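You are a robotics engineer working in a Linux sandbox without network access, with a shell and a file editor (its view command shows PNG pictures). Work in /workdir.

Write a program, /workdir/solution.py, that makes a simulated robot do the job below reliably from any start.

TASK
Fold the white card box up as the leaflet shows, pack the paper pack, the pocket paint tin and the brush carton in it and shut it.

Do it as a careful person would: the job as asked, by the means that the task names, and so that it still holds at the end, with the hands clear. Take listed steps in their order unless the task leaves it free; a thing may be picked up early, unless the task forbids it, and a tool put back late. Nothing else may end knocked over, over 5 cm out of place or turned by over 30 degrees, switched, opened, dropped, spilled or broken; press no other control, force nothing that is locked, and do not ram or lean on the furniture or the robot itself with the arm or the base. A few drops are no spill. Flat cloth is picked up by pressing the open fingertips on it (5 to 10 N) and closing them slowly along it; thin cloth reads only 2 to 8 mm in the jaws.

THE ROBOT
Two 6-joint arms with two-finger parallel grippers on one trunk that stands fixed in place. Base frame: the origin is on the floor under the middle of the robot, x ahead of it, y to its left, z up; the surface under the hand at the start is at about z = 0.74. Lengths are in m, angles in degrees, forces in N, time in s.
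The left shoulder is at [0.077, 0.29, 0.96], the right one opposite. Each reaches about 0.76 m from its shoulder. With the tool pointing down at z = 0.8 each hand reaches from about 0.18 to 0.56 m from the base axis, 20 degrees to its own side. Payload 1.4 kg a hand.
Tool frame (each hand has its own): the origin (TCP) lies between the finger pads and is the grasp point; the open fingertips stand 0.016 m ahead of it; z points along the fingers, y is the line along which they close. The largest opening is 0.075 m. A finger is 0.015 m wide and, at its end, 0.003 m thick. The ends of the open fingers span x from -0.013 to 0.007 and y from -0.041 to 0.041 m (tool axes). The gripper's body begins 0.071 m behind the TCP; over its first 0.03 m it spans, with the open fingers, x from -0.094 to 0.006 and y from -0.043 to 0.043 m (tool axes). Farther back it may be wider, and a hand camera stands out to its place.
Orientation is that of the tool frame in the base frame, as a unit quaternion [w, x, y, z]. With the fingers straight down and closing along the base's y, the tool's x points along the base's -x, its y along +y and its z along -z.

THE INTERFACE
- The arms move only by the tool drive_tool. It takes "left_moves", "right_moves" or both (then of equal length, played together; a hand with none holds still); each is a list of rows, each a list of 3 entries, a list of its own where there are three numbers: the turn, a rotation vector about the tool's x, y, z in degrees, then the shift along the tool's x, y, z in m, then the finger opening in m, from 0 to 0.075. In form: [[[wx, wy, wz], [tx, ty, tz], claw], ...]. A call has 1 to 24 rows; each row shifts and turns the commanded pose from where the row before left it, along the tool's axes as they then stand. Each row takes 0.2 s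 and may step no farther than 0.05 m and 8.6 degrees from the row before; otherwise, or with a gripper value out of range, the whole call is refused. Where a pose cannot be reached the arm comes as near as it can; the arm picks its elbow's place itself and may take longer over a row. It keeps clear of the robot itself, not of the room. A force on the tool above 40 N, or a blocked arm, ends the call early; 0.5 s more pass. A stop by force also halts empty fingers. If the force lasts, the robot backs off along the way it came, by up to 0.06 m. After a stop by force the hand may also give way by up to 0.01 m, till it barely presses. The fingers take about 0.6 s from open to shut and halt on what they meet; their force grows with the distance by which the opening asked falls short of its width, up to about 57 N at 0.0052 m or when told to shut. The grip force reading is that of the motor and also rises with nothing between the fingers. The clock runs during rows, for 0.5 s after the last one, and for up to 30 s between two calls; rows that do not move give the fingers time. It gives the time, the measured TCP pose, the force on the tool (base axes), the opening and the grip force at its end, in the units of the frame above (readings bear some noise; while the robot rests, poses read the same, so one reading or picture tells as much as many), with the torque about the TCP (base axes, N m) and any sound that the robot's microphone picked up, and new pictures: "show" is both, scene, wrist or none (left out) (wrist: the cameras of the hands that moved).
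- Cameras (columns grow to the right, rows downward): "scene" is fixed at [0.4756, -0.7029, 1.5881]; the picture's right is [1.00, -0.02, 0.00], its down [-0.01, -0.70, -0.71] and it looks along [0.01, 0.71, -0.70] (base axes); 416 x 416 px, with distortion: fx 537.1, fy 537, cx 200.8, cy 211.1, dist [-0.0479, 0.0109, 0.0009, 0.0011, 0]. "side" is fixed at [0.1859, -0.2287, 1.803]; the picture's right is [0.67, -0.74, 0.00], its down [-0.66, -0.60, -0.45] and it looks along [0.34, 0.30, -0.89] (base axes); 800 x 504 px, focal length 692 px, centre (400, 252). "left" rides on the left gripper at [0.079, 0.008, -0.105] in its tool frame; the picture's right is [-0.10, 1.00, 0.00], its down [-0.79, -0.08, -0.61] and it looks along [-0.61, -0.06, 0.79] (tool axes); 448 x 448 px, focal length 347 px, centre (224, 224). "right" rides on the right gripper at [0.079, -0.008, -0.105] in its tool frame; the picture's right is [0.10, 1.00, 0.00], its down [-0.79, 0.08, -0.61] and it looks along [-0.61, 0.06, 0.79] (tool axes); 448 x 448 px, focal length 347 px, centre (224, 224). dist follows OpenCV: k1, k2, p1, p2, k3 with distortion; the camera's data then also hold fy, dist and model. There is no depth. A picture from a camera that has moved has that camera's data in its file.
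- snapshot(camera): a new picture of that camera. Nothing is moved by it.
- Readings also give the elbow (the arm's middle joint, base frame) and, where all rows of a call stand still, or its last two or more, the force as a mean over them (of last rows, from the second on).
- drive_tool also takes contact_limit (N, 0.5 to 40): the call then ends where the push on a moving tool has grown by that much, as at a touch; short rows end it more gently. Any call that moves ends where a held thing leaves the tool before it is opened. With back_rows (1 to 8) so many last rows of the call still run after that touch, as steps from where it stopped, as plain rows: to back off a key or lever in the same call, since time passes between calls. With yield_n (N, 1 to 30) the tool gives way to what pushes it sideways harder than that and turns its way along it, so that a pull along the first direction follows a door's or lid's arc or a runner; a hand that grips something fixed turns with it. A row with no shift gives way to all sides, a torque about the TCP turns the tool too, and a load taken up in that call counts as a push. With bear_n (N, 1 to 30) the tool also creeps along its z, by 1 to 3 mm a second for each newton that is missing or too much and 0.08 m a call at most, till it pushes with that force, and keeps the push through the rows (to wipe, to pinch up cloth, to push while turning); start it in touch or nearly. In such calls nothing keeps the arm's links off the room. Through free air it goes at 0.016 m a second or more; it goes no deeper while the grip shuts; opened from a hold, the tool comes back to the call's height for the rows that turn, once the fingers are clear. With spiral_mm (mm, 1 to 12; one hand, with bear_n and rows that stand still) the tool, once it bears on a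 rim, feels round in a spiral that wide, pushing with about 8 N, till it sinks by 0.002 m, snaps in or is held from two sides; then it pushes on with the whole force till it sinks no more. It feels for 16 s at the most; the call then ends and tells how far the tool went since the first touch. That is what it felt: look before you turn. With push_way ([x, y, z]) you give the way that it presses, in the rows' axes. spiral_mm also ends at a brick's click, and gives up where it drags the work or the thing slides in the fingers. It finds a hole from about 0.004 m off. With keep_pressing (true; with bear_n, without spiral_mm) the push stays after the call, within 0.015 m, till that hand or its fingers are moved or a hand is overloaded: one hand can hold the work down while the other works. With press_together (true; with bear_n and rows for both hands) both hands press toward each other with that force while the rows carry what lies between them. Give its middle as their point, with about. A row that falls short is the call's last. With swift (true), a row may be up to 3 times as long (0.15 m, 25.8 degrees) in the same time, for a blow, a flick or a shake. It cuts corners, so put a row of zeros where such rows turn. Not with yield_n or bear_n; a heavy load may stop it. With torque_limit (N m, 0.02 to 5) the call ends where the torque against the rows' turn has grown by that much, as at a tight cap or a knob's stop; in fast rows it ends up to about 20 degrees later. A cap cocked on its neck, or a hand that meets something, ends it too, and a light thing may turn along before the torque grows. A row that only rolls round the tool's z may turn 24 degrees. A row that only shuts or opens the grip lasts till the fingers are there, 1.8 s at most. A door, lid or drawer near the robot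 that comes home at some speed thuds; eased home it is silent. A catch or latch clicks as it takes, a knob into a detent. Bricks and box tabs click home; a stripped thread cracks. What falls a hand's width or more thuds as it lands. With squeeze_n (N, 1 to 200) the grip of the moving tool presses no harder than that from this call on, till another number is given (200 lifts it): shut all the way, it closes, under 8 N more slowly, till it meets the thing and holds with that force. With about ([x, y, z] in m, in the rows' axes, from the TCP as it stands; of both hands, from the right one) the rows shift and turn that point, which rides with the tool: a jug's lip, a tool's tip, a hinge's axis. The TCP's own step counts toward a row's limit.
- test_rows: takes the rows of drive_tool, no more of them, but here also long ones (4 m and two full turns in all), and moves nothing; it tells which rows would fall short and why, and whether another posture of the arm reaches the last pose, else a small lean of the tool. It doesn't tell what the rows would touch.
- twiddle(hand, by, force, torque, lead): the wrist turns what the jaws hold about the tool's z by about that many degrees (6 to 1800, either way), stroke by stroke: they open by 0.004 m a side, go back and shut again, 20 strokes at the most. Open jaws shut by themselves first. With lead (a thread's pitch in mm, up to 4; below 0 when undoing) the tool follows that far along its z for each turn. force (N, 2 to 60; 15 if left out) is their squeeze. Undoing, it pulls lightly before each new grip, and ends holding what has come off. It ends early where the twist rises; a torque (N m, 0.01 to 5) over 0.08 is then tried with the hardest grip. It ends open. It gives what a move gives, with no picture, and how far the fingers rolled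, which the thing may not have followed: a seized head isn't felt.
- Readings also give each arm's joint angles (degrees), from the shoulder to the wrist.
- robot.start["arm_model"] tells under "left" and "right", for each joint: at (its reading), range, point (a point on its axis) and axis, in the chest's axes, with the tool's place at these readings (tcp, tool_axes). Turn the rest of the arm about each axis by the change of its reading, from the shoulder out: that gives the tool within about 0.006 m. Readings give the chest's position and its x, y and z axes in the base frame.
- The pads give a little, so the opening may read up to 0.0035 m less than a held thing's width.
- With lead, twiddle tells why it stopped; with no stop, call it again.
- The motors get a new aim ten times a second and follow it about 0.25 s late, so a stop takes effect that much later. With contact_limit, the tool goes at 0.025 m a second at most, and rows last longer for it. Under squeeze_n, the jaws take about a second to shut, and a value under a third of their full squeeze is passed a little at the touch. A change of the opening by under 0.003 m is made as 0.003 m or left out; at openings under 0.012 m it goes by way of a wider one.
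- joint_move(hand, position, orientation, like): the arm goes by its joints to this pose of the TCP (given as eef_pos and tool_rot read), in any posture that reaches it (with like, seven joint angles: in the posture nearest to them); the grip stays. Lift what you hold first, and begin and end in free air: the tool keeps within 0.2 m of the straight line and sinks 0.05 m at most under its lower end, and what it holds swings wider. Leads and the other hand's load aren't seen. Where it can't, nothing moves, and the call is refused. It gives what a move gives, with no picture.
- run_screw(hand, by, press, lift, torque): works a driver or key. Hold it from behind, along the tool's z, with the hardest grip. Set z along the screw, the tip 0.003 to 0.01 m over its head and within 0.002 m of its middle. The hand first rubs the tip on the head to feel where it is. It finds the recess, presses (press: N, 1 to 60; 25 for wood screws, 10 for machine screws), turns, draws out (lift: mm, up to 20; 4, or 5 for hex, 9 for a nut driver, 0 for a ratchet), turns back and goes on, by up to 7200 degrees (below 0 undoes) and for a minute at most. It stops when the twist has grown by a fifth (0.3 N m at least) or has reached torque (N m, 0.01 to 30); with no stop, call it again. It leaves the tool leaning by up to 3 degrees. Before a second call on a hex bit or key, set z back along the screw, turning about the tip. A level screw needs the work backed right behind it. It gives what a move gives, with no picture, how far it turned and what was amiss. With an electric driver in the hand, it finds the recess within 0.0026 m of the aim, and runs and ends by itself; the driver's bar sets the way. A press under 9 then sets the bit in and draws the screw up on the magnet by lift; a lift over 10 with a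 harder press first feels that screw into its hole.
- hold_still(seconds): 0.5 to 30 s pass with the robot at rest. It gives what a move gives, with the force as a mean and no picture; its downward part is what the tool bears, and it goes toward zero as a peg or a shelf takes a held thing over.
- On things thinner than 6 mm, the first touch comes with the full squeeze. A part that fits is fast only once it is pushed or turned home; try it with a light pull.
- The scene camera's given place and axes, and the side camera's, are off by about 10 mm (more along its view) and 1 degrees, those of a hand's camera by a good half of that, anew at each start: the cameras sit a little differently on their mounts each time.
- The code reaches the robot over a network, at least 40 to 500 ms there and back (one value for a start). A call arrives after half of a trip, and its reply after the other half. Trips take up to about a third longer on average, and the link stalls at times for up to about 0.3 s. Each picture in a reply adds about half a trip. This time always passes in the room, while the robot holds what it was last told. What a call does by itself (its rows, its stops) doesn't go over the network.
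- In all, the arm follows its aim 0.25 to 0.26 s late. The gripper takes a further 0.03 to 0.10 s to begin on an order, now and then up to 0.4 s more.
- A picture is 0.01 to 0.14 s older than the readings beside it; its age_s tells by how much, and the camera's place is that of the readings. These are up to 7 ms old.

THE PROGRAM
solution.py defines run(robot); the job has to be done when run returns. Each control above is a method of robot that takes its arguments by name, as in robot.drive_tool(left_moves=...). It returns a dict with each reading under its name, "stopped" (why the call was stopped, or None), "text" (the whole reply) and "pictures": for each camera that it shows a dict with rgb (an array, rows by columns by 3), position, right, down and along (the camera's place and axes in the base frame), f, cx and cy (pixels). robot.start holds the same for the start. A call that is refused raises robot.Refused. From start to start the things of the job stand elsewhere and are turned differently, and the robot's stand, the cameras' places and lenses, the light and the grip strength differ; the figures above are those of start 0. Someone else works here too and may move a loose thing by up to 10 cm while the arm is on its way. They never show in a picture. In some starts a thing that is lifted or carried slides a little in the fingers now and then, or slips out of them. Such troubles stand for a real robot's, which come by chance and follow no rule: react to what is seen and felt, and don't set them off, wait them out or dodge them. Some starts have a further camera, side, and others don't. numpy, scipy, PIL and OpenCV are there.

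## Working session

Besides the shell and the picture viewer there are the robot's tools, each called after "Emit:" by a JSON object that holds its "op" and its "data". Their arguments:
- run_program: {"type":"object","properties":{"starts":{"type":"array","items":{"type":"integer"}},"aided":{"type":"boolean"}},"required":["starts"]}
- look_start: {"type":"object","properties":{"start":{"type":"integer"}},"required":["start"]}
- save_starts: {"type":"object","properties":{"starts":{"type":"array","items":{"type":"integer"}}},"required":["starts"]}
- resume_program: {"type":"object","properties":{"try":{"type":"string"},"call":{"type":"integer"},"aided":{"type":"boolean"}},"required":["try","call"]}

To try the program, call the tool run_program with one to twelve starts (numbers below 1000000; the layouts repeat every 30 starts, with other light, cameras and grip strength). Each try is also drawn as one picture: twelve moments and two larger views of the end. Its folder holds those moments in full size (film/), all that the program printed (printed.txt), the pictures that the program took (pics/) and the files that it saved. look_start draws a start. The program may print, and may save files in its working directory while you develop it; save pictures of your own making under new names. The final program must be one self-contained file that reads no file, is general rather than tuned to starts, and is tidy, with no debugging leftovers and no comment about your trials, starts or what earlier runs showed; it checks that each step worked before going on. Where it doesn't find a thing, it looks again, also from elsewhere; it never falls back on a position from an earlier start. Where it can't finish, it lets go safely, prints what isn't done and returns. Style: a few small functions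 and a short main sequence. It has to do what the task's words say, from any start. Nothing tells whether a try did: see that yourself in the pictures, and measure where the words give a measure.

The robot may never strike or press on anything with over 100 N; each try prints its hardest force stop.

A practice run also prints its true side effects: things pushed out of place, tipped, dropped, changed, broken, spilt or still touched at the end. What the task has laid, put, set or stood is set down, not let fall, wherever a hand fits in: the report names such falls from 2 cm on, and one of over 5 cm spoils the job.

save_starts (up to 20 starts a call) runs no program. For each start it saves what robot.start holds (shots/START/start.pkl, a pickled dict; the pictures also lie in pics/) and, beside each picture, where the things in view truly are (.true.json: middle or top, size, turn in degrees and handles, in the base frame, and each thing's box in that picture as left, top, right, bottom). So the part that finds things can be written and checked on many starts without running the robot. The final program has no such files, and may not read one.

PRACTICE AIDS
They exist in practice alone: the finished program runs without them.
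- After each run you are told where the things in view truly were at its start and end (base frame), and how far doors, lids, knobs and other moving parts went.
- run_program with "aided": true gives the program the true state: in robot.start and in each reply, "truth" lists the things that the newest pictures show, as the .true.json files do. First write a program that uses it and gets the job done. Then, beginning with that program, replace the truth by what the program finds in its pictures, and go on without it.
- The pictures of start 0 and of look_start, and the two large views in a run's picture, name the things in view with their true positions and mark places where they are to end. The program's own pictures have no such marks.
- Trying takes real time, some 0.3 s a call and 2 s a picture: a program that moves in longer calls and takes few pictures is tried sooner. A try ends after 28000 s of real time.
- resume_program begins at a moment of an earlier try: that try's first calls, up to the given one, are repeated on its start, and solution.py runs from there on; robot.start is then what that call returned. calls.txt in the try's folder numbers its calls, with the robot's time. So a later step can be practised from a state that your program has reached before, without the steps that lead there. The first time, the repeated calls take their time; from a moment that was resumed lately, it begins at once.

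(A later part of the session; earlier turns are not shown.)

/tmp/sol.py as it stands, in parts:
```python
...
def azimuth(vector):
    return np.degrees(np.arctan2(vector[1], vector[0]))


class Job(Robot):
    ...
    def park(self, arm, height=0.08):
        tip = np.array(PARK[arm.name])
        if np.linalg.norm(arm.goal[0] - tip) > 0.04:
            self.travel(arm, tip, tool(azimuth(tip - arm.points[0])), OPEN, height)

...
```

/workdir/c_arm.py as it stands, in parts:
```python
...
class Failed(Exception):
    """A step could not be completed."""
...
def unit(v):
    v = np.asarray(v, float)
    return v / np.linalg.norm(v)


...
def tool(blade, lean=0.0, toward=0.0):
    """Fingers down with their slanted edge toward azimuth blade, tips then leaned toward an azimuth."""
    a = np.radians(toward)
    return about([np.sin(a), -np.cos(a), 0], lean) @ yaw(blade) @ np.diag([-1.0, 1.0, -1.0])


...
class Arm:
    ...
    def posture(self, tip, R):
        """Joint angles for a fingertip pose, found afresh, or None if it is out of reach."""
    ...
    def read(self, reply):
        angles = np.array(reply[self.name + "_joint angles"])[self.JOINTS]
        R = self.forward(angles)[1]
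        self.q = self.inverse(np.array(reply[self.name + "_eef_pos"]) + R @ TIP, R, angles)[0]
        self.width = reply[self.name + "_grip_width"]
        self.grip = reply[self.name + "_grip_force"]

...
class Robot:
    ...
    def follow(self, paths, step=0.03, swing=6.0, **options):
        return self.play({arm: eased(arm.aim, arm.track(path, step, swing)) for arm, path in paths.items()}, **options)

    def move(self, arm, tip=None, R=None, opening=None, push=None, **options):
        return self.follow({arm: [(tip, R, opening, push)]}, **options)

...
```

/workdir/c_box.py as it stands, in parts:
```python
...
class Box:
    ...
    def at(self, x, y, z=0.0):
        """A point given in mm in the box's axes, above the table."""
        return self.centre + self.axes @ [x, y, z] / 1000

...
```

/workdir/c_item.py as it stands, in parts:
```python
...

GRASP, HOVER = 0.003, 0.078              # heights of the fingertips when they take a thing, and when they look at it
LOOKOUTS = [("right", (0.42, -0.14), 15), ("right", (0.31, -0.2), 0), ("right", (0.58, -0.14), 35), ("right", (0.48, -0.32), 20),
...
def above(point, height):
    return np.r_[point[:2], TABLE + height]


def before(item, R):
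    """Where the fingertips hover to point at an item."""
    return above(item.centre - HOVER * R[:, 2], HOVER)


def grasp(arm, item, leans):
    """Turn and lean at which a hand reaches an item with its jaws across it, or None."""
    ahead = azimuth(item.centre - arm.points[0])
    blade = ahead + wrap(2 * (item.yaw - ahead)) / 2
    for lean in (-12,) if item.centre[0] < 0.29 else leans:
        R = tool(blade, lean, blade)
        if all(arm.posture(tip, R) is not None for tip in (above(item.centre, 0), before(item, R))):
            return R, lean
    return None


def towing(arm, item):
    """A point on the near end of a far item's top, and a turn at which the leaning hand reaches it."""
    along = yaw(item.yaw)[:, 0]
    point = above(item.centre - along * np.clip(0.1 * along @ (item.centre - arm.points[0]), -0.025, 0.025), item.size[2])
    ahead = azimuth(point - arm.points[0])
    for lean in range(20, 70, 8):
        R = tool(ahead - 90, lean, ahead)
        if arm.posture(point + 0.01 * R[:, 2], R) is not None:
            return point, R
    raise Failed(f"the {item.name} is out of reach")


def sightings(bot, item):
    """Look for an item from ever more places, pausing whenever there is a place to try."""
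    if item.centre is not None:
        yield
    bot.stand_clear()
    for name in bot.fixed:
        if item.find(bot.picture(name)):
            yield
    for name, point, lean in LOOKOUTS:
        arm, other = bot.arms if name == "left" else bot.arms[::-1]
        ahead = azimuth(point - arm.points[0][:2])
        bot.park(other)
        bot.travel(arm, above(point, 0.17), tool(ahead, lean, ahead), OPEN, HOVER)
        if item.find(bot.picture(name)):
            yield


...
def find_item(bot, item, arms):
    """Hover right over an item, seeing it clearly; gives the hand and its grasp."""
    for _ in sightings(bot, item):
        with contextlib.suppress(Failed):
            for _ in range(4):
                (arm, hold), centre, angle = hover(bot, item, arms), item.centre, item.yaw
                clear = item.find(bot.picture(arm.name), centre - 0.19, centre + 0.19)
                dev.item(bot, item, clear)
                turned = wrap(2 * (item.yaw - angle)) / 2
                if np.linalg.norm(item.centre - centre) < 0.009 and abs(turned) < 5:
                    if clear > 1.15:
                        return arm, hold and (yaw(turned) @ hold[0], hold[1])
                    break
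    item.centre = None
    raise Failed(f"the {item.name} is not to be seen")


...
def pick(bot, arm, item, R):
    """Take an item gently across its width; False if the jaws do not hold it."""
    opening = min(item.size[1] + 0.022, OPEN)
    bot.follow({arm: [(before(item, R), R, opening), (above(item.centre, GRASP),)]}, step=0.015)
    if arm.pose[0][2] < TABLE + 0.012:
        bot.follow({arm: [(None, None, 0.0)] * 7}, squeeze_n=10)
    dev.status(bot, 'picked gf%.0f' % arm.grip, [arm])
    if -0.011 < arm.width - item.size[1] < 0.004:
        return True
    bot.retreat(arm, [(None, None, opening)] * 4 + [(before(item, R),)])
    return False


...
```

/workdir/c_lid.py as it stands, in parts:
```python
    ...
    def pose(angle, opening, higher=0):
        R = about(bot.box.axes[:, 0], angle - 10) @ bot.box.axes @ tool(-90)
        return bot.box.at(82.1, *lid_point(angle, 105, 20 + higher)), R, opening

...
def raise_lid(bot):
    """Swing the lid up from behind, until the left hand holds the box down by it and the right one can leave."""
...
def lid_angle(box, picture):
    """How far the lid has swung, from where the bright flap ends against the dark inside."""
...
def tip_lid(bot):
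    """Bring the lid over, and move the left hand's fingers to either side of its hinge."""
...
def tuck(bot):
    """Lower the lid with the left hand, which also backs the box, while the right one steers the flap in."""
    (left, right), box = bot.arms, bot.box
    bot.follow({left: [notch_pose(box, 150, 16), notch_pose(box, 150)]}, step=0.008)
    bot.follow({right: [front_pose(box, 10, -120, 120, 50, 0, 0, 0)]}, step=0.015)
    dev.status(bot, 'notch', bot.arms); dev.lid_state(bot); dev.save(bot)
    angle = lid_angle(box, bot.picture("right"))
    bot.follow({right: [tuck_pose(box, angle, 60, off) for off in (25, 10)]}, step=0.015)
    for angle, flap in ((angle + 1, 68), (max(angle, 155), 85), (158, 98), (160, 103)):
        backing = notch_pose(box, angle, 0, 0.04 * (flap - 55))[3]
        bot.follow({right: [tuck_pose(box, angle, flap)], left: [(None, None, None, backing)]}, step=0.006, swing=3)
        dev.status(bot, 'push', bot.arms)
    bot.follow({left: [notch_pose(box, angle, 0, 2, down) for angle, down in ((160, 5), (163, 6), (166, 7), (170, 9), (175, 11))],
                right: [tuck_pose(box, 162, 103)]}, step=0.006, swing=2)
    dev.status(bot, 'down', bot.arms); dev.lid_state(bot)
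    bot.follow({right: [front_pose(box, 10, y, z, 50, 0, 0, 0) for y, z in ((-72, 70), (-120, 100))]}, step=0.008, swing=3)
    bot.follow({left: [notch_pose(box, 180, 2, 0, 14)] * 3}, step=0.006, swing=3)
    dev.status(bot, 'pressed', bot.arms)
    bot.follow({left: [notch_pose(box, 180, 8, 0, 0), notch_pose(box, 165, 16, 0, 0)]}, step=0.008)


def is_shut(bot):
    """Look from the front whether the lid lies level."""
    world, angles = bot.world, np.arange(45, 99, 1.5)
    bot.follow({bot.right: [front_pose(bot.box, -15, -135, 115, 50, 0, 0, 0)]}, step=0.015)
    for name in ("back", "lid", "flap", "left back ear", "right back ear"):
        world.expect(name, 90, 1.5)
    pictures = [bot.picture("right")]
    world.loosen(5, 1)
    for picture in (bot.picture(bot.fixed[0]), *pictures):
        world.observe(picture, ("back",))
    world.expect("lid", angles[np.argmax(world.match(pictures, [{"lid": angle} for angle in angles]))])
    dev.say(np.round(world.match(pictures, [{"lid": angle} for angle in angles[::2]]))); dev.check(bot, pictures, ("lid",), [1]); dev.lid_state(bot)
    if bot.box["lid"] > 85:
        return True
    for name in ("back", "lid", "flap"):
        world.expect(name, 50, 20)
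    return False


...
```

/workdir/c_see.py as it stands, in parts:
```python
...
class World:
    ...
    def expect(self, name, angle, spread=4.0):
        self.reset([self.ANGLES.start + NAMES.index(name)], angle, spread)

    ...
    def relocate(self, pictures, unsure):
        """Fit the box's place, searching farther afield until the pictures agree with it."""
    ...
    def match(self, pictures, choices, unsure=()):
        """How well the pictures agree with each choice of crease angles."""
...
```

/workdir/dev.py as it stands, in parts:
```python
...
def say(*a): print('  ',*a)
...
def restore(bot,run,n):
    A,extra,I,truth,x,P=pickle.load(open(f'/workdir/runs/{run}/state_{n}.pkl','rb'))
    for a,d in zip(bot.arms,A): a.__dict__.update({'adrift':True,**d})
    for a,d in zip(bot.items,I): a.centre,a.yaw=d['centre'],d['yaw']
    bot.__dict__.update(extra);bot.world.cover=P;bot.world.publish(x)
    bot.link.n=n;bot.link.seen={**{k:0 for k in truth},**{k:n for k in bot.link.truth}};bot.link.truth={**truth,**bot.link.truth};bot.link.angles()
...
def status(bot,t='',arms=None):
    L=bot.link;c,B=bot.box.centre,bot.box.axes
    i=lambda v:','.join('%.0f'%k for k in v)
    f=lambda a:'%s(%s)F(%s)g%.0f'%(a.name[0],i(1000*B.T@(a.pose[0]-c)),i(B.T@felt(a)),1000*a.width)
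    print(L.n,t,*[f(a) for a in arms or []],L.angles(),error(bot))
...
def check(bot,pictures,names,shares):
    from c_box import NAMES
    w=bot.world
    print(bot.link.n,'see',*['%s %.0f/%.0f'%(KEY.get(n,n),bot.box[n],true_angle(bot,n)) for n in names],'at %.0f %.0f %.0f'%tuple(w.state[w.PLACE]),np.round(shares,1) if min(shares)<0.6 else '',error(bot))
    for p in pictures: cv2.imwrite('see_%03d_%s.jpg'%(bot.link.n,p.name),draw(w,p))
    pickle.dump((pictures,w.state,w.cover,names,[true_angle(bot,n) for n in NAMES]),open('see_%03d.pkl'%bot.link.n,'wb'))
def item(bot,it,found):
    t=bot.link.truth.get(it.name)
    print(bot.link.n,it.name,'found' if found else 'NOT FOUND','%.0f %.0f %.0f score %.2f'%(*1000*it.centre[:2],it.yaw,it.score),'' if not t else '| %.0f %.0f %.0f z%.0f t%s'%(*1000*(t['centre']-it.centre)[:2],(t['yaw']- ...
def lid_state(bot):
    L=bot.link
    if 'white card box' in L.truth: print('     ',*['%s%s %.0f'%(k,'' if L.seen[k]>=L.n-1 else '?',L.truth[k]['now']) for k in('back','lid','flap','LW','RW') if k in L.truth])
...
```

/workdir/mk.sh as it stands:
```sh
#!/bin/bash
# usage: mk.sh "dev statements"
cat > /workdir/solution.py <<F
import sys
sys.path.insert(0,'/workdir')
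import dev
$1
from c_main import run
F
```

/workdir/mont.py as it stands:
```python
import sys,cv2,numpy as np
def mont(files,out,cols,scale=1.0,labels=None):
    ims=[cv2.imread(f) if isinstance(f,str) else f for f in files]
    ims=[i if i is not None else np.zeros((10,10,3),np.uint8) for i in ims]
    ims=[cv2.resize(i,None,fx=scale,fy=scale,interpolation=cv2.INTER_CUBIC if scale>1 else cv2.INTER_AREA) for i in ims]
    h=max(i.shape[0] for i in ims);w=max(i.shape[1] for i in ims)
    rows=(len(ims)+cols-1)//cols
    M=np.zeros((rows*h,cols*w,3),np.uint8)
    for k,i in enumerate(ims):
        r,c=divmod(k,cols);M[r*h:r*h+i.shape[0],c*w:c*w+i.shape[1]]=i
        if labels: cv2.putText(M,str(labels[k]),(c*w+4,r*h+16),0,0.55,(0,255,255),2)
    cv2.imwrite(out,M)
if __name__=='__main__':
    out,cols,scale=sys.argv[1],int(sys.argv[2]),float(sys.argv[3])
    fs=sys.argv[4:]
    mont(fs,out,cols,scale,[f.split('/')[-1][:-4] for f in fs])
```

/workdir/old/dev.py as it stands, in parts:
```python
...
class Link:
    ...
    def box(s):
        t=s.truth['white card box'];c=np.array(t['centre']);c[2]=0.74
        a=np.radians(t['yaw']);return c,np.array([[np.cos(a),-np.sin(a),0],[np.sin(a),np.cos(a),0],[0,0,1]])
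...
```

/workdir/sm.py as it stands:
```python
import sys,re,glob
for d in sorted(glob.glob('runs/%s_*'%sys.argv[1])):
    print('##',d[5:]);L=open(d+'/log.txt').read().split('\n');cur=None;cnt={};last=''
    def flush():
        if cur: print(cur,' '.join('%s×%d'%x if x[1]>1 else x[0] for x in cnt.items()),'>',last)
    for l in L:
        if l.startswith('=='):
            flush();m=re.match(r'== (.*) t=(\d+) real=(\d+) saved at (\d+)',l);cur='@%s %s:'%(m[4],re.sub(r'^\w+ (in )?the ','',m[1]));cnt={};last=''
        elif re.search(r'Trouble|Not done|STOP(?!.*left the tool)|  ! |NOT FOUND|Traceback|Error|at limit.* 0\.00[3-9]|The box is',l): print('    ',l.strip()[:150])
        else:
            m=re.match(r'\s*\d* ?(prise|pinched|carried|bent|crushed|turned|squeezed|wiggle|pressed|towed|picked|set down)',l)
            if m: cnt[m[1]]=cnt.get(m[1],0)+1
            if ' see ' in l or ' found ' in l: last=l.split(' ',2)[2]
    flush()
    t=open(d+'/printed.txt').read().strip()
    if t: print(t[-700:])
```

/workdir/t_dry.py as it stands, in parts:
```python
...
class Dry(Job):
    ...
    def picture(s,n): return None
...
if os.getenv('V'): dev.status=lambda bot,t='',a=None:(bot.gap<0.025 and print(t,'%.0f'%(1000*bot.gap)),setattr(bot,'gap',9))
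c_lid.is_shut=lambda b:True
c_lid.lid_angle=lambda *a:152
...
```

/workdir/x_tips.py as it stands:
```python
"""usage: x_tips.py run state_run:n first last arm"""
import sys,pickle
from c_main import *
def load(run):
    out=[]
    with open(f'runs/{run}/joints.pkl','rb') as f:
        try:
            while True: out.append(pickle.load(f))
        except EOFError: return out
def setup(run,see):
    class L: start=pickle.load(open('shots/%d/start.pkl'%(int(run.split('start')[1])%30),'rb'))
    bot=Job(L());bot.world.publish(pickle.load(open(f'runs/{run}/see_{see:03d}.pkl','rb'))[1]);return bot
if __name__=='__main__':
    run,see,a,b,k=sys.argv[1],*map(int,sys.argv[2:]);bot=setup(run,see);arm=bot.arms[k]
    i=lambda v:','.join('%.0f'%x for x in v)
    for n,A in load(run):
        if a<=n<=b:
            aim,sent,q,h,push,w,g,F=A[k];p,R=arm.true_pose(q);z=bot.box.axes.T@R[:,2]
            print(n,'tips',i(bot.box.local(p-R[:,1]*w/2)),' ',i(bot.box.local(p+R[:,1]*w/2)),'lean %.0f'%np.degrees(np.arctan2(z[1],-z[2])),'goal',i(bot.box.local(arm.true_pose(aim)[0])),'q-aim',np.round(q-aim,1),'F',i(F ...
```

```bash
cd /workdir; python3 sm.py 100
```

```text
## 100_start2
@0 blank:  > at 539 295 35  | 11 -1 0 t0
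     69 paint tin NOT FOUND 426 42 120 score 0.51 | 1 -18 -2 z22 t90
     Trouble: the paint tin is not to be seen
     102 paint tin NOT FOUND 424 42 120 score 0.54 | 3 -18 -2 z22 t90
     113 paint tin NOT FOUND 426 40 117 score 0.48 | 1 -16 1 z22 t90
     Trouble: the paint tin is not to be seen
     155 paint tin NOT FOUND 424 42 120 score 0.53 | 3 -18 -2 z22 t90
     Trouble: the paint tin is not to be seen
     Not done: make room for folding, fold the right side, fold the left side, fold the left back ear, fold the right back ear, fold the right front ear, f
@14 make room for folding: prise×2 pinched carried picked > at 426 304 3  | 7 -10 -1 t0
## 100_start27
@0 blank:  > at 496 178 -33  | 2 2 -0 t0
@14 make room for folding: prise×2 pinched carried > at 415 209 -0  | -0 1 0 t0
@61 right side: prise×3 pinched bent crushed > R 78/80 at 385 204 -1  | 0 1 -1 t0
@111 left side: pinched×2 carried bent crushed > L 77/77 at 411 201 -1  | 2 -0 0 t0
@145 left back ear: turned > LB 90/92 at 411 203 -1  | 2 -1 -0 t0
@164 right back ear: turned squeezed > RB 91/95 at 408 209 2  | 2 -1 0 t0
@186 right front ear: turned squeezed > RF 91/90 at 403 212 4  | 2 -1 0 t0
@208 left front ear: pinched carried turned > LF 89/88 at 410 200 -0  | 4 -2 0 t0
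@239 inner wall: prise×3 pinched carried bent > inner 64/62 at 415 200 -1  | 3 -2 -1 t0
     ! 326 heard: click, click
@281 front wall: pinched pressed wiggle×2 > at 415 200 -2  | 3 -2 -0 t0
@337 wings and flap: prise×6 pinched×3 bent×3 crushed×3 > at 401 194 -5  | 6 -3 -0 t0
@473 paper pack: pinched carried picked×2 set down×2 > pack found 387 232 0 score 1.77 | 6 -4 -2 z11 t0
@508 paint tin: towed picked×2 set down×2 > tin found 393 168 177 score 1.52 | 4 -3 1 z12 t0
@540 brush carton: towed picked×2 set down×2 > carton found 464 191 87 score 1.58 | 6 -0 1 z11 t0
     The box is folded, packed and shut.
@572 box: pinched pressed > lid 94/94 at 423 188 -2  | -2 -3 -0 t0
## 100_start4
@0 blank:  > at 430 199 10  | 5 4 0 t0
@15 make room for folding: prise×2 pinched carried picked set down > pack found 494 -100 0 score 1.89 | 2 -6 -1 z8 t0
@76 right side: pinched×2 carried prise×4 bent crushed > R 80/80 at 355 197 -2  | 4 2 -1 t0
@146 left side: pinched×2 carried bent crushed > L 77/78 at 407 199 -0  | 5 1 -2 t0
@180 left back ear: turned > LB 90/92 at 407 201 0  | 6 -0 -1 t0
@199 right back ear: turned squeezed > RB 90/94 at 405 207 2  | 5 0 -1 t0
@221 right front ear: turned squeezed > RF 92/90 at 401 211 4  | 6 0 -1 t0
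@243 left front ear: pinched carried turned > LF 89/88 at 406 200 0  | 7 -0 -1 t0
@274 inner wall: prise×3 pinched carried bent > inner 70/69 at 411 190 -1  | 8 -2 -2 t0
     ! 362 heard: click, click
@316 front wall: pinched pressed wiggle×2 > at 411 191 -1  | 8 -3 -2 t0
@373 wings and flap: prise×7 pinched×3 bent×3 crushed×3 > at 401 181 -4  | 9 -3 -1 t0
@518 paper pack: pinched carried picked×2 set down×2 > pack found 390 230 0 score 1.81 | 10 -4 -3 z11 t0
@555 paint tin: picked×2 set down×2 > tin found 387 162 177 score 1.57 | 9 -0 1 z12 t0
@583 brush carton: picked×2 set down×2 > carton found 456 189 90 score 1.53 | 11 -2 -2 z11 t0
     The box is folded, packed and shut.
@609 box: pinched pressed > lid 93/93 at 403 186 -1  | 14 -2 -1 t0
## 100_start7
@0 blank:  > at 456 291 141  | -14 0 -0 t0
@14 make room for folding: prise×2 pinched×3 carried×7 > at 404 287 1  | -17 8 1 t0
@88 right side: pinched×2 carried prise×2 bent crushed > R 79/79 at 406 201 -0  | -15 9 1 t0
@140 left side: pinched bent crushed > L 78/78 at 410 203 1  | -15 10 1 t0
@164 left back ear: turned > LB 90/91 at 410 203 1  | -15 10 1 t0
@183 right back ear: turned squeezed > RB 97/97 at 407 206 2  | -16 9 1 t0
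@205 right front ear: turned squeezed > RF 88/87 at 400 209 5  | -13 8 0 t0
@227 left front ear: pinched carried turned > LF 89/88 at 405 201 0  | -13 9 1 t0
@258 inner wall: prise×4 pinched carried bent > inner 65/58 at 411 201 -1  | -13 9 1 t0
     ! 359 heard: click, click
@309 front wall: pinched pressed wiggle×2 > at 411 201 -1  | -13 9 1 t0
     ! 376 right hand out of reach, approached as far as the arm can: row 4 (row 4: the arm would meet the robot's body; short by 0.007 m and 1.0 degrees)
@370 wings and flap: prise×6 pinched×3 bent×3 crushed×3 > at 405 194 -2 [0.9 0.6] | -14 11 1 t0
@507 paper pack: picked×2 set down×2 > pack found 384 233 0 score 1.78 | -16 8 -1 z11 t0
@535 paint tin: picked×2 set down×2 > tin found 379 172 177 score 1.48 | -13 8 2 z12 t0
     STOP 565 stopped in row 4 (right hand): the force on the tool passed its limit at 40 N (the readings are from after the
     Trouble: the brush carton is not to be seen
     Trouble: the brush carton is not to be seen
@559 brush carton: towed×3 picked×2 set down×2 > carton found 456 196 90 score 1.17 | -15 16 -1 z15 t90
     ! 714 right hand out of reach, approached as far as the arm can: row 4 (row 4: the arm would meet the robot's body; short by 0.029 m and 5.0 degrees)
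     The box is folded, packed and shut.
@707 box: pinched pressed > lid 92/94 at 404 214 -3  | -11 -11 1 t0
```

```bash
cd /workdir; sed -n '/== make room/,$p' runs/100_start2/log.txt | head -32 | cut -c1-150; sed -n '/== pack the brush/,/== shut/p' runs/100_start7/log.txt | cut -c1-150; ls runs/100_start2/pics/*right.png | head -12 | xargs -n1 basename | tr '\n' ' '
```

```text
== make room for folding t=26 real=20 saved at 14
17 see L -0/0 at 540 294 35  | 10 -0 0 t0
  prise 64/68 gf12 z-1 lean 32 g59/45 gf7 [45.6] guess 19
26 see L 19/18 at 538 293 35  | 10 1 0 t0
  prise 65/67 gf14 z-2 lean 30 g56/41 gf9 [64.3] guess 32
35 see L 29/29 at 538 292 35  | 9 1 0 t0
38 pinched 21 gf8 l(-84,26,32)F(-1,1,1)g5 L=80 | 19 3 1 t0
39 carried l(-164,149,33)F(-1,2,1)g5  | -111 2 -33 t0
42 see L 43/43 at 421 294 2  | 12 -0 -0 t0
45 see at 422 296 2  | 11 -2 -0 t0
47 see at 425 301 3  | 8 -7 -1 t0
49 see at 425 301 3  | 8 -7 -1 t0
51 see at 426 303 3  | 7 -9 -1 t0
64 paint tin found 426 42 120 score 1.74 | 7 -14 -3 z9 t0
66 picked gf9 r(-19,-261,4)F(0,-0,-3)g18 L=43 | 7 -10 -1 t0
69 paint tin NOT FOUND 426 42 120 score 0.51 | 1 -18 -2 z22 t90
Trouble: the paint tin is not to be seen
94 see at 426 304 3  | 7 -10 -1 t0
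102 paint tin NOT FOUND 424 42 120 score 0.54 | 3 -18 -2 z22 t90
113 paint tin NOT FOUND 426 40 117 score 0.48 | 1 -16 1 z22 t90
Trouble: the paint tin is not to be seen
129 see at 426 304 3  | 7 -10 -1 t0
155 paint tin NOT FOUND 424 42 120 score 0.53 | 3 -18 -2 z22 t90
Trouble: the paint tin is not to be seen
Not done: make room for folding, fold the right side, fold the left side, fold the left back ear, fold the right back ear, fold the right front ear, f
== pack the brush carton t=1080 real=1215 saved at 559
562 brush carton found 608 -124 84 score 1.58 | 1 14 1 z8 t0
564 on item r(208,-336,10)F(0,1,-6)g0  | -13 8 1 t0
  STOP 565 stopped in row 4 (right hand): the force on the tool passed its limit at 40 N (the readings are from after the
565 towed r(175,-340,-2)F(15,15,-38)g0  | -13 8 1 t0
570 brush carton found 599 -126 93 score 1.19 | -2 17 2 z12 t90
572 brush carton found 601 -132 93 score 1.36 | -4 23 2 z12 t90
574 on item r(210,-335,17)F(2,1,-9)g0  | -13 8 1 t0
575 towed r(85,-350,-3)F(-1,1,-3)g0  | -13 8 1 t0
579 brush carton found 577 -132 93 score 1.53 | 22 23 2 z12 t90
582 brush carton found 579 -128 96 score 1.72 | 20 19 -1 z12 t90
584 on item r(184,-330,11)F(1,1,-7)g0  | -13 8 1 t0
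585 towed r(84,-345,-3)F(-2,1,-3)g0  | -13 8 1 t0
589 brush carton found 558 -130 96 score 1.65 | -2 17 0 z12 t90
591 brush carton found 562 -130 96 score 1.05 | -6 17 0 z12 t90
   at limit right [ 18.  69.  23.  84.  74. -78.] 0.0002
598 brush carton found 562 -130 93 score 1.11 | -6 17 3 z12 t90
603 brush carton found 562 -132 96 score 1.07 | -6 19 0 z12 t90
607 brush carton found 558 -132 96 score 1.02 | -2 19 0 z12 t90
609 brush carton found 562 -132 96 score 1.03 | -6 19 0 z12 t90
615 brush carton found 558 -130 96 score 1.03 | -2 17 0 z12 t90
617 brush carton found 562 -130 93 score 1.06 | -6 17 3 z12 t90
626 brush carton found 562 -128 96 score 1.20 | -6 15 0 z12 t90
628 brush carton found 562 -130 96 score 1.14 | -6 17 0 z12 t90
Trouble: the brush carton is not to be seen
634 see at 404 194 -2  | -13 11 1 t0
639 brush carton found 562 -130 96 score 1.16 | -6 17 0 z12 t90
641 picked gf14 r(170,-318,-3)F(0,1,-3)g16  | -13 11 1 t0
643 set down r(1,-177,1)F(1,1,-2)g16  | -13 11 1 t0
648 brush carton found 407 18 0 score 1.40 | -13 9 2 z12 t90
650 picked gf0 l(9,-177,2)F(-0,0,-4)g19  | -13 11 1 t0
653 see at 406 197 -2  | -15 8 1 t0
654 slid 0 score 0.68 l(49,2,76)F(0,0,0)g16  | -15 8 1 t0
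656 set down l(49,5,5)F(0,1,-4)g16  | -15 8 1 t0
660 brush carton found 455 198 90 score 1.14 | -14 14 -1 z15 t90
667 brush carton found 456 196 90 score 1.15 | -15 16 -1 z15 t90
669 brush carton found 456 196 90 score 1.09 | -15 16 -1 z15 t90
672 brush carton found 454 194 90 score 1.04 | -13 18 -1 z15 t90
674 brush carton found 456 196 90 score 1.14 | -15 16 -1 z15 t90
688 brush carton found 456 196 90 score 1.11 | -15 16 -1 z15 t90
Trouble: the brush carton is not to be seen
695 see at 404 194 -3 [0.5 0.9] | -13 11 2 t0
700 brush carton found 456 196 90 score 1.16 | -15 16 -1 z15 t90
702 brush carton found 456 194 87 score 1.10 | -15 18 2 z15 t90
705 brush carton found 454 196 90 score 1.03 | -13 16 -1 z15 t90
707 brush carton found 456 196 90 score 1.17 | -15 16 -1 z15 t90
== shut the box t=1417 real=1498 saved at 707
000_right.png 058_right.png 060_right.png 063_right.png 065_right.png 082_right.png 088_right.png 099_right.png 102_right.png 104_right.png 107_right.png 125_right.png 
```

```bash
cd /workdir; P=runs/100_start2/pics; Q=runs/100_start7/pics; ls $Q/*right.png | xargs -n1 basename | awk -F_ '$1>600' | head -5| tr '\n' ' '; python3 mont.py v/a.png 3 0.7 $P/082_right.png $P/088_right.png runs/100_start2/see_051_right.jpg $(ls $Q/*right.png | awk -F/ '{split($4,a,"_"); if (a[1]>620) print}' | head -3); python3 x_tips.py 100_start2 51 62 68 1; python3 x_tips.py 100_start7 634 560 567 1
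```

```text
618_right.png 626_right.png 628_right.png 635_right.png 639_right.png 62 tips 25,-258,79   -45,-284,80 lean 0 goal -7,-276,84 q-aim [ 0.4  1.2 -1.3  0.4 -0.5  0.3] F -2,-2,1 gf 0.1
63 tips 19,-246,79   -50,-276,79 lean 0 goal -13,-263,79 q-aim [ 0.2  0.5 -1.   0.8 -0.5  0.1] F -0,-1,0 gf 0.0
65 tips 15,-243,6   -45,-273,6 lean 0 goal -15,-261,4 q-aim [ 0.2 -0.6  0.7 -0.8  0.2 -0.1] F 0,-0,5 gf 0.1
66 tips -10,-256,5   -26,-264,5 lean 0 goal -15,-261,4 q-aim [ 0.3 -0.6  1.  -0.2 -0.   0. ] F 1,-0,6 gf 8.7
67 tips 13,-243,80   -47,-274,80 lean 0 goal -15,-261,79 q-aim [ 0.3 -1.3  2.4 -1.4 -0.1 -1. ] F -1,-1,-1 gf 0.0
68 tips 16,-241,83   -50,-276,82 lean 0 goal -15,-261,79 q-aim [ 0.3 -1.5  2.2 -1.1 -0.  -0.9] F -1,-2,-2 gf 0.0
560 tips -205,-697,228   -150,-647,229 lean 0 goal -177,-672,230 q-aim [-0.1  0.2  0.2 -0.1 -0.2 -0.5] F 2,-1,1 gf 0.1
561 tips 153,-352,85   220,-330,110 lean 7 goal 191,-341,102 q-aim [-0.  -0.1  1.  -0.1 -0.3 -0.7] F -5,-1,1 gf 0.0
563 tips 206,-333,28   206,-333,28 lean 7 goal 210,-335,31 q-aim [ 0.1  0.2  0.2  0.4 -0.4 -0.3] F -5,-2,0 gf 40.1
564 tips 207,-334,10   207,-334,10 lean 6 goal 215,-333,17 q-aim [ 0.   0.   1.1  0.1 -0.1 -0.4] F -5,0,7 gf 40.4
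565 tips 174,-338,-2   174,-338,-2 lean 5 goal 99,-338,17 q-aim [ -2.3  17.3 -29.6  15.8  -0.2  -2.6] F -3,-0,1 gf 0.0
566 tips 162,-344,73   162,-344,73 lean 5 goal 161,-343,78 q-aim [-0.2  1.3 -1.4  0.9 -0.1 -0.4] F 5,1,-1 gf 0.1
567 tips 161,-343,73   161,-343,73 lean 5 goal 161,-343,78 q-aim [-0.1  1.1 -1.1  0.6 -0.1 -0.3] F 2,0,1 gf 0.0
```

View /workdir/v/a.png

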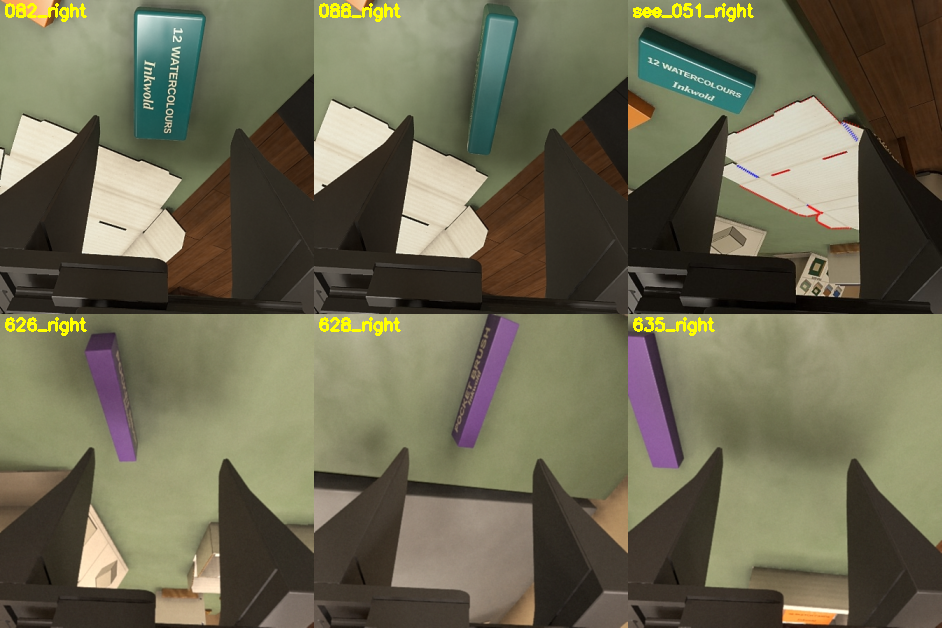

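```bash
cd /workdir; for s in 4 7 27; do grep -h "picked\|set down\|slid\|on item\|towed" runs/100_start$s/log.txt | cut -d'|' -f1 | tr '\n' ';' | cut -c1-1100; echo; done; sed -n '/== shut/,$p' runs/100_start7/log.txt | cut -c1-170;  for s in 4 27; do sed -n '/== shut/,$p' runs/100_start$s/log.txt | grep -v "^      \|saved" | cut -c1-130 | tail -14; done
```

```text
69 picked gf12 r(-112,-293,2)F(-0,-0,-4)g55 L=46 ;71 set down r(73,-339,6)F(0,0,-6)g55  ;536 picked gf13 r(92,-292,3)F(-1,0,-4)g55 back=-0 ;538 set down r(-7,-174,4)F(-1,1,-5)g55  ;545 picked gf14 l(-9,-180,1)F(-0,-1,-6)g55  ;549 slid 0 score 0.95 l(-22,31,77)F(1,0,-2)g55  ;551 set down l(-23,35,6)F(-0,1,-6)g55  ;562 picked gf12 r(-171,-397,2)F(-2,3,-6)g45  ;564 set down r(-6,-178,9)F(-1,0,-5)g45  ;573 picked gf16 l(-0,-186,1)F(-0,-0,-7)g45  ;577 slid 0 score 0.69 l(-21,-24,75)F(1,0,-1)g45  ;579 set down l(-25,-29,5)F(-0,-1,-5)g45  ;590 picked gf14 r(42,-400,1)F(-0,-1,-5)g23  ;592 set down r(-6,-176,3)F(-1,0,-6)g23  ;599 picked gf12 l(-5,-185,4)F(-0,-1,-7)g23  ;603 slid 0 score 0.70 l(50,5,75)F(1,1,-3)g23  ;605 set down l(48,2,7)F(1,0,-5)g23  ;

514 picked gf12 r(84,-269,-2)F(-0,0,-1)g55 lid=0 flap=59 top=83 ;516 set down r(-2,-174,-0)F(-1,0,-3)g55  ;525 picked gf22 l(-57,-140,1)F(-1,-0,-4)g55  ;529 slid 0 score 1.18 l(-21,32,76)F(0,0,0)g55  ;531 set down l(-24,37,5)F(-1,1,-6)g55  ;540 picked gf11 r(-66,-350,2)F(-0,1,-5)g45 LB=84 ;542 set down r(-3,-176,2)F(-0,0,-3)g45  ;549 picked gf17 l(8,-176,2)F(-0,0,-5)g45  ;553 slid 0 score 0.68 l(-21,-25,75)F(0,0,0)g45  ;555 set down l(-24,-26,4)F(-1,-1,-5)g45  ;564 on item r(208,-336,10)F(0,1,-6)g0  ;565 towed r(175,-340,-2)F(15,15,-38)g0  ;574 on item r(210,-335,17)F(2,1,-9)g0  ;575 towed r(85,-350,-3)F(-1,1,-3)g0  ;584 on item r(184,-330,11)F(1,1,-7)g0  ;585 towed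 r(84,-345,-3)F(-2,1,-3)g0  ;641 picked gf14 r(170,-318,-3)F(0,1,-3)g16  ;643 set down r(1,-177,1)F(1,1,-2)g16  ;650 picked gf0 l(9,-177,2)F(-0,0,-4)g19  ;654 slid 0 score 0.68 l(49,2,76)F(0,0,0)g16  ;656 set down l(49,5,5)F(0,1,-4)g16  ;

489 picked gf10 r(93,-272,2)F(0,0,-2)g55  ;491 set down r(-8,-178,3)F(1,1,-5)g55  ;498 picked gf9 l(-5,-179,2)F(0,0,-3)g55  ;502 slid -4 score 1.05 l(-24,33,75)F(1,0,2)g55  ;504 set down l(-29,35,4)F(-0,0,-5)g55  ;513 on item r(254,-305,1)F(3,2,-10)g0  ;513 towed r(254,-305,1)F(3,2,-10)g0  ;521 picked gf10 r(183,-312,3)F(1,1,-4)g45  ;523 set down r(-11,-179,3)F(2,1,-3)g45  ;530 picked gf9 l(-5,-178,2)F(0,0,-3)g45  ;534 slid 0 score 0.60 l(-25,-25,74)F(1,0,2)g45  ;536 set down l(-25,-26,4)F(-0,-0,-4)g45  ;545 on item r(337,-370,16)F(3,1,-9)g0  ;546 towed r(138,-374,16)F(-2,0,-7)g0  ;553 picked gf12 r(179,-367,3)F(0,1,-2)g23  ;555 set down r(-11,-177,3)F(1,1,-5)g23  ;562 picked gf12 l(-11,-175,2)F(-0,-0,-4)g24  ;566 slid -2 score 0.77 l(47,5,74)F(1,0,-1)g24  ;568 set down l(50,7,5)F(1,1,-4)g24  ;

== shut the box t=1417 real=1498 saved at 707
712 see at 405 195 -2  | -14 10 1 t0
  ! 714 right hand out of reach, approached as far as the arm can: row 4 (row 4: the arm would meet the robot's body; short by 0.029 m and 5.0 degrees)
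714 clamp r(-60,-74,24)F(-1,-0,-7)g9  | -13 10 1 t0
717 see at 405 194 -2  | -13 10 1 t0
718 pinched l(81,231,19)F(0,-0,-3)g2  | -13 11 1 t0
719 lifted l(84,158,135)F(-2,-3,3)g2 lid=11 | -13 9 1 t0
726 corner l(20,42,178)F(0,-2,-6)g43 flap=85 LB=90 inner=98 | -13 9 0 t0
      back? -0 lid 11 flap 85 LW 89 RW 88
732 notch l(18,56,55)F(1,-0,-0)g60 r(10,-121,119)F(-1,-1,0)g0 lid=66 flap=59 back=90 | -13 10 0 t0
      back 90 lid 66 flap 59 LW 89 RW 88
saved at 732
   lid 158.5 2.0047581
735 push l(18,56,54)F(1,-0,-0)g60 r(7,-80,78)F(2,6,-4)g0 flap=73 | -13 10 0 t0
736 push l(18,56,54)F(1,-1,-0)g60 r(7,-74,74)F(1,6,-4)g0 flap=84 | -13 10 0 t0
737 push l(18,57,54)F(1,-2,-0)g60 r(8,-63,81)F(1,7,-3)g0 lid=73 flap=93 back=86 | -13 10 0 t0
738 push l(18,57,54)F(1,-2,-1)g60 r(6,-61,76)F(1,7,-2)g0 flap=100 | -13 10 0 t0
739 down l(16,53,42)F(-0,-3,-13)g57 r(6,-57,72)F(-0,1,1)g0 lid=92 flap=88 back=91 | -13 10 0 t0
      back 91 lid 92 flap 88 LW? 89 RW 88
741 pressed l(16,54,44)F(0,1,-18)g57 r(10,-121,98)F(-2,-4,2)g0  | -13 10 0 t0
   [ -2.  -7.  -8.  -6.  -8.  -8.  -7. -12. -10.   5.   6.   0.   1.   4.   5.  19.  22.  18.]
745 see lid 92/94 at 403 198 -2  | -10 5 0 t0
      back 89 lid 94 flap? 86 LW 89 RW 88
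   [ -2.  -8. -12. -13. -23. -22. -24. -32. -33. -19. -16. -26. -27. -22. -23.  -8.  -4.  -7.]
750 see lid 92/94 at 404 214 -3  | -11 -11 1 t0
      back? 89 lid 94 flap 86 LW 89 RW 88
The box is folded, packed and shut.
628 corner l(21,38,174)F(-0,0,-4)g43 back=90 flap=89 | 12 -3 -2 t0
633 notch l(19,54,55)F(1,0,0)g60 r(12,-120,119)F(-2,-2,2)g0 lid=65 flap=59 | 11 -6 -1 t0
   lid 158.0 1.8533843
636 push l(18,54,54)F(0,1,0)g60 r(9,-80,79)F(3,6,-5)g0 flap=74 | 11 -6 -1 t0
637 push l(18,53,54)F(0,0,1)g60 r(8,-74,75)F(2,7,-5)g0 flap=85 | 11 -6 -1 t0
638 push l(19,54,54)F(0,-1,0)g60 r(5,-63,78)F(2,7,-4)g0 back=86 lid=72 flap=96 | 11 -6 -1 t0
639 push l(19,55,54)F(0,-1,0)g60 r(8,-59,76)F(2,8,-3)g0 flap=102 | 11 -6 -1 t0
640 down l(15,49,42)F(1,-2,-14)g57 r(0,-55,70)F(0,2,-0)g0 LB=91 back=90 lid=92 flap=88 RB=91 | 10 -6 -1 t0
642 pressed l(14,51,43)F(1,1,-19)g57 r(11,-122,98)F(-1,-2,1)g0  | 10 -6 -1 t0
   [-23. -17. -16. -15. -17. -17. -11.  -9.  -5.   5.  -4.  -2.  -3.  -4.  -2.  -2.  12.   8.]
646 see lid 93/93 at 403 186 -1  | 14 -2 -1 t0
   [-13. -17. -12. -23. -33. -22. -23. -23. -13.  -6. -11.  -4.  -3.  -2.   4.   9.  19.  11.]
651 see lid 93/93 at 403 186 -1  | 14 -2 -1 t0
The box is folded, packed and shut.
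591 corner l(24,41,184)F(1,-3,-9)g43  | 7 -3 -1 t0
596 notch l(18,55,54)F(1,0,-0)g60 r(11,-120,119)F(-2,-2,1)g0 top=80 back=90 lid=64 | 6 -7 -0 t0
   lid 156.0 2.0373495
599 push l(18,55,52)F(0,0,0)g60 r(9,-80,84)F(2,6,-4)g0 lid=69 flap=74 | 6 -7 -0 t0
600 push l(18,54,53)F(0,-0,0)g60 r(8,-73,79)F(2,7,-4)g0 back=88 flap=86 | 6 -7 -0 t0
601 push l(18,53,53)F(0,-0,1)g60 r(9,-65,76)F(2,8,-4)g0 RB=90 lid=74 flap=98 | 6 -7 -0 t0
602 push l(18,53,53)F(0,-1,1)g60 r(9,-60,75)F(2,8,-3)g0 flap=107 | 6 -7 -0 t0
603 down l(16,52,47)F(1,-3,-17)g57 r(4,-67,56)F(-0,3,2)g0 lid=88 flap=104 | 6 -7 -0 t0
605 pressed l(16,52,42)F(0,1,-17)g57 r(11,-120,98)F(-2,-4,2)g0 LB=91 R=90 lid=94 flap=86 | 6 -7 -0 t0
   [-27. -24. -22. -20. -20. -12. -13. -13. -11.  10.  -1.  -7.  -6.  -5.  -7.   7.   6.  11.]
609 see lid 94/94 at 417 188 -1  | 4 -3 -1 t0
   [ 3. -1.  6.  4. -9.  3. -5. -4.  4. 19. 10. 14. 17. 17. 17. 32. 36. 36.]
614 see lid 94/94 at 423 188 -2  | -2 -3 -0 t0
The box is folded, packed and shut.
```

```bash
cd /workdir; python3 mont.py v/a.png 3 0.75 runs/100_start7/see_745_right.jpg runs/100_start4/see_646_right.jpg runs/100_start27/see_609_right.jpg $(ls runs/100_start7/pics/*right.png | tail -3 | head -1) $(ls runs/100_start4/pics/*right.png | tail -3 | head -1) $(ls runs/100_start27/pics/*right.png | tail -1)
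```

```text
(no output)
```

View /workdir/v/a.png

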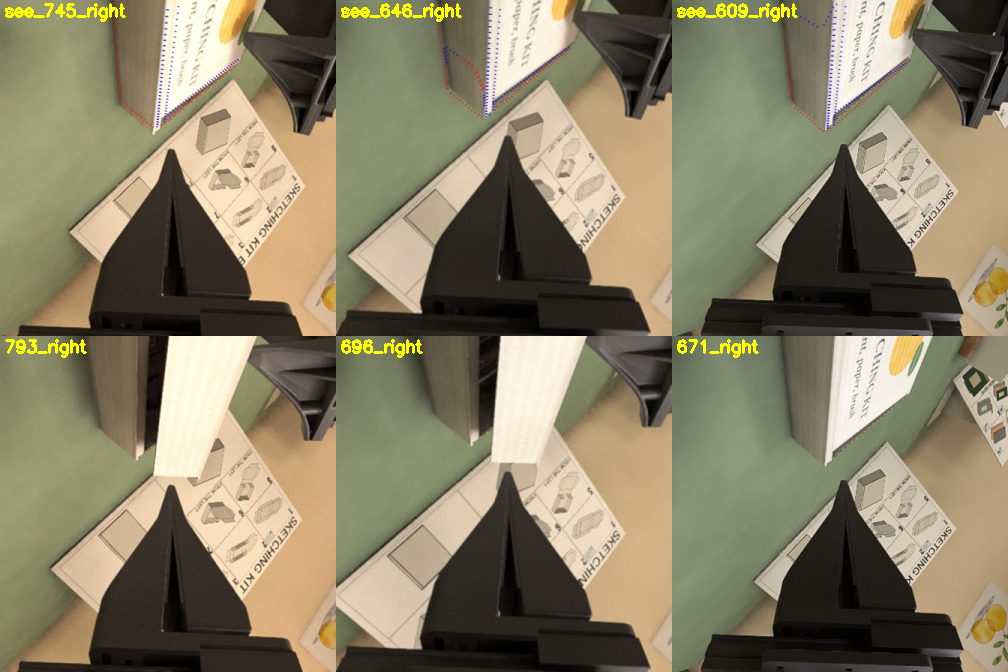

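```bash
cd /workdir; python3 - <<'E'
s=open('c_lid.py').read()
a=s.index('def is_shut(bot):')
s=s[:a]+'''def lid_swing(bot):
    """How far the lid stays swung over, as the fixed cameras see it."""
    world = bot.world
    for name in ("back", "lid", "flap", "left back ear", "right back ear"):
        world.expect(name, 90, 2)
    pictures = [bot.picture(name) for name in bot.fixed]
    world.relocate(pictures, ("back",))
    choices = [{"back": back, "lid": lid, "flap": 88 if back + lid > 164 else 60}
               for back in range(30, 91, 4) for lid in range(12, 93 if back == 90 else 65, 4)]
    scores = world.match(pictures, choices)  # dev
    for name, angle in choices[np.argmax(world.match(pictures, choices))].items():
        world.expect(name, angle)
    dev.say(np.round(scores[:-21].max()), np.round(scores[-21:])); dev.check(bot, pictures, ("back", "lid"), [1]); dev.lid_state(bot)
    return bot.box["back"] + bot.box["lid"]


def shut(bot):
    raise_lid(bot)
    tip_lid(bot)
    tuck(bot)
    bot.follow({bot.left: [(bot.box.at(20, 110, 100),), (bot.box.at(20, 160, 120),)]}, step=0.01)
    for arm in bot.arms:
        bot.park(arm)
    if lid_swing(bot) < 165:
        raise Failed("the lid does not stay shut")
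'''
s=s.replace('''    angle = lid_angle(box, bot.picture("right"))
''','''    angle = lid_angle(box, bot.picture("right"))
    if dev.spoil('tuck'): return
''')
open('c_lid.py','w').write(s)

s=open('c_item.py').read()
s=s.replace("GRASP, HOVER = 0.003, 0.078 ","GRASP, HOVER = 0.005, 0.078 ")
s=s.replace('''def grasp(arm, item, leans):''','''def reaches(arm, tip, R):
    """Whether an arm gets to a pose without stretching out."""
    q = arm.posture(tip, R)
    return q is not None and q[2] > 34


def grasp(arm, item, leans):''')
s=s.replace("if all(arm.posture(tip, R) is not None for tip in (above(item.centre, 0), before(item, R))):","if all(reaches(arm, tip, R) for tip in (above(item.centre, 0), before(item, R))):")
a=s.index('def towing(');b=s.index('def sightings')
s=s[:a]+'''def towing(arm, item):
    """A point on a far item's top, toward its near end and its far edge, and a turn at which the hand reaches it."""
    axes = yaw(item.yaw)
    along, across, _ = axes.T @ unit((item.centre - arm.points[0]) * [1, 1, 0])
    point = above(item.centre + axes @ [-0.025 * along ** 3, 0.008 * across, 0], item.size[2])
    ahead = azimuth(point - arm.points[0])
    turns = [tool(ahead - 90, lean, ahead) for lean in range(24, 68, 7)]
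    return point, next((R for R in turns if reaches(arm, point + 0.02 * R[:, 2], R)), turns[-1])


'''+s[b:]
s=s.replace("if clear > 1.15:","if clear > 0.95:")
a=s.index('    bot.follow({arm: [(before(item, R), R, opening), (above');b=s.index("    dev.status(bot, 'picked")
s=s[:a]+'''    bot.follow({arm: [(before(item, R), R, opening), (above(item.centre, GRASP),), (above(item.centre, -0.002),)]}, step=0.015)
    floor = arm.pose[0][2] - TABLE
    dev.say('floor', round(1000 * floor, 1))
    if floor < 0.01:
        bot.move(arm, above(item.centre, floor + GRASP + 0.002))
        for _ in range(3):
            bot.follow({arm: [(None, None, 0.0)] * 7}, squeeze_n=10)
            if arm.grip > 4:
                break
'''+s[b:]
open('c_item.py','w').write(s)
s=open('dev.py').read()
s+='''SPOIL=[]
def spoil(n):
    if n in SPOIL: SPOIL.remove(n);print('SPOILT',n);return True
'''
open('dev.py','w').write(s)
s=open('t_dry.py').read().replace("c_lid.is_shut=lambda b:True","c_lid.lid_swing=lambda b:180");open('t_dry.py','w').write(s)
E
./mk.sh "dev.RESUME=('095_start10',527);dev.SPOIL=['tuck'];dev.NOSIDE=True"; sed -i "s/bot.__dict__.update(extra);/extra.pop('fixed');bot.__dict__.update(extra);/" dev.py
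```

```text
(no output)
```

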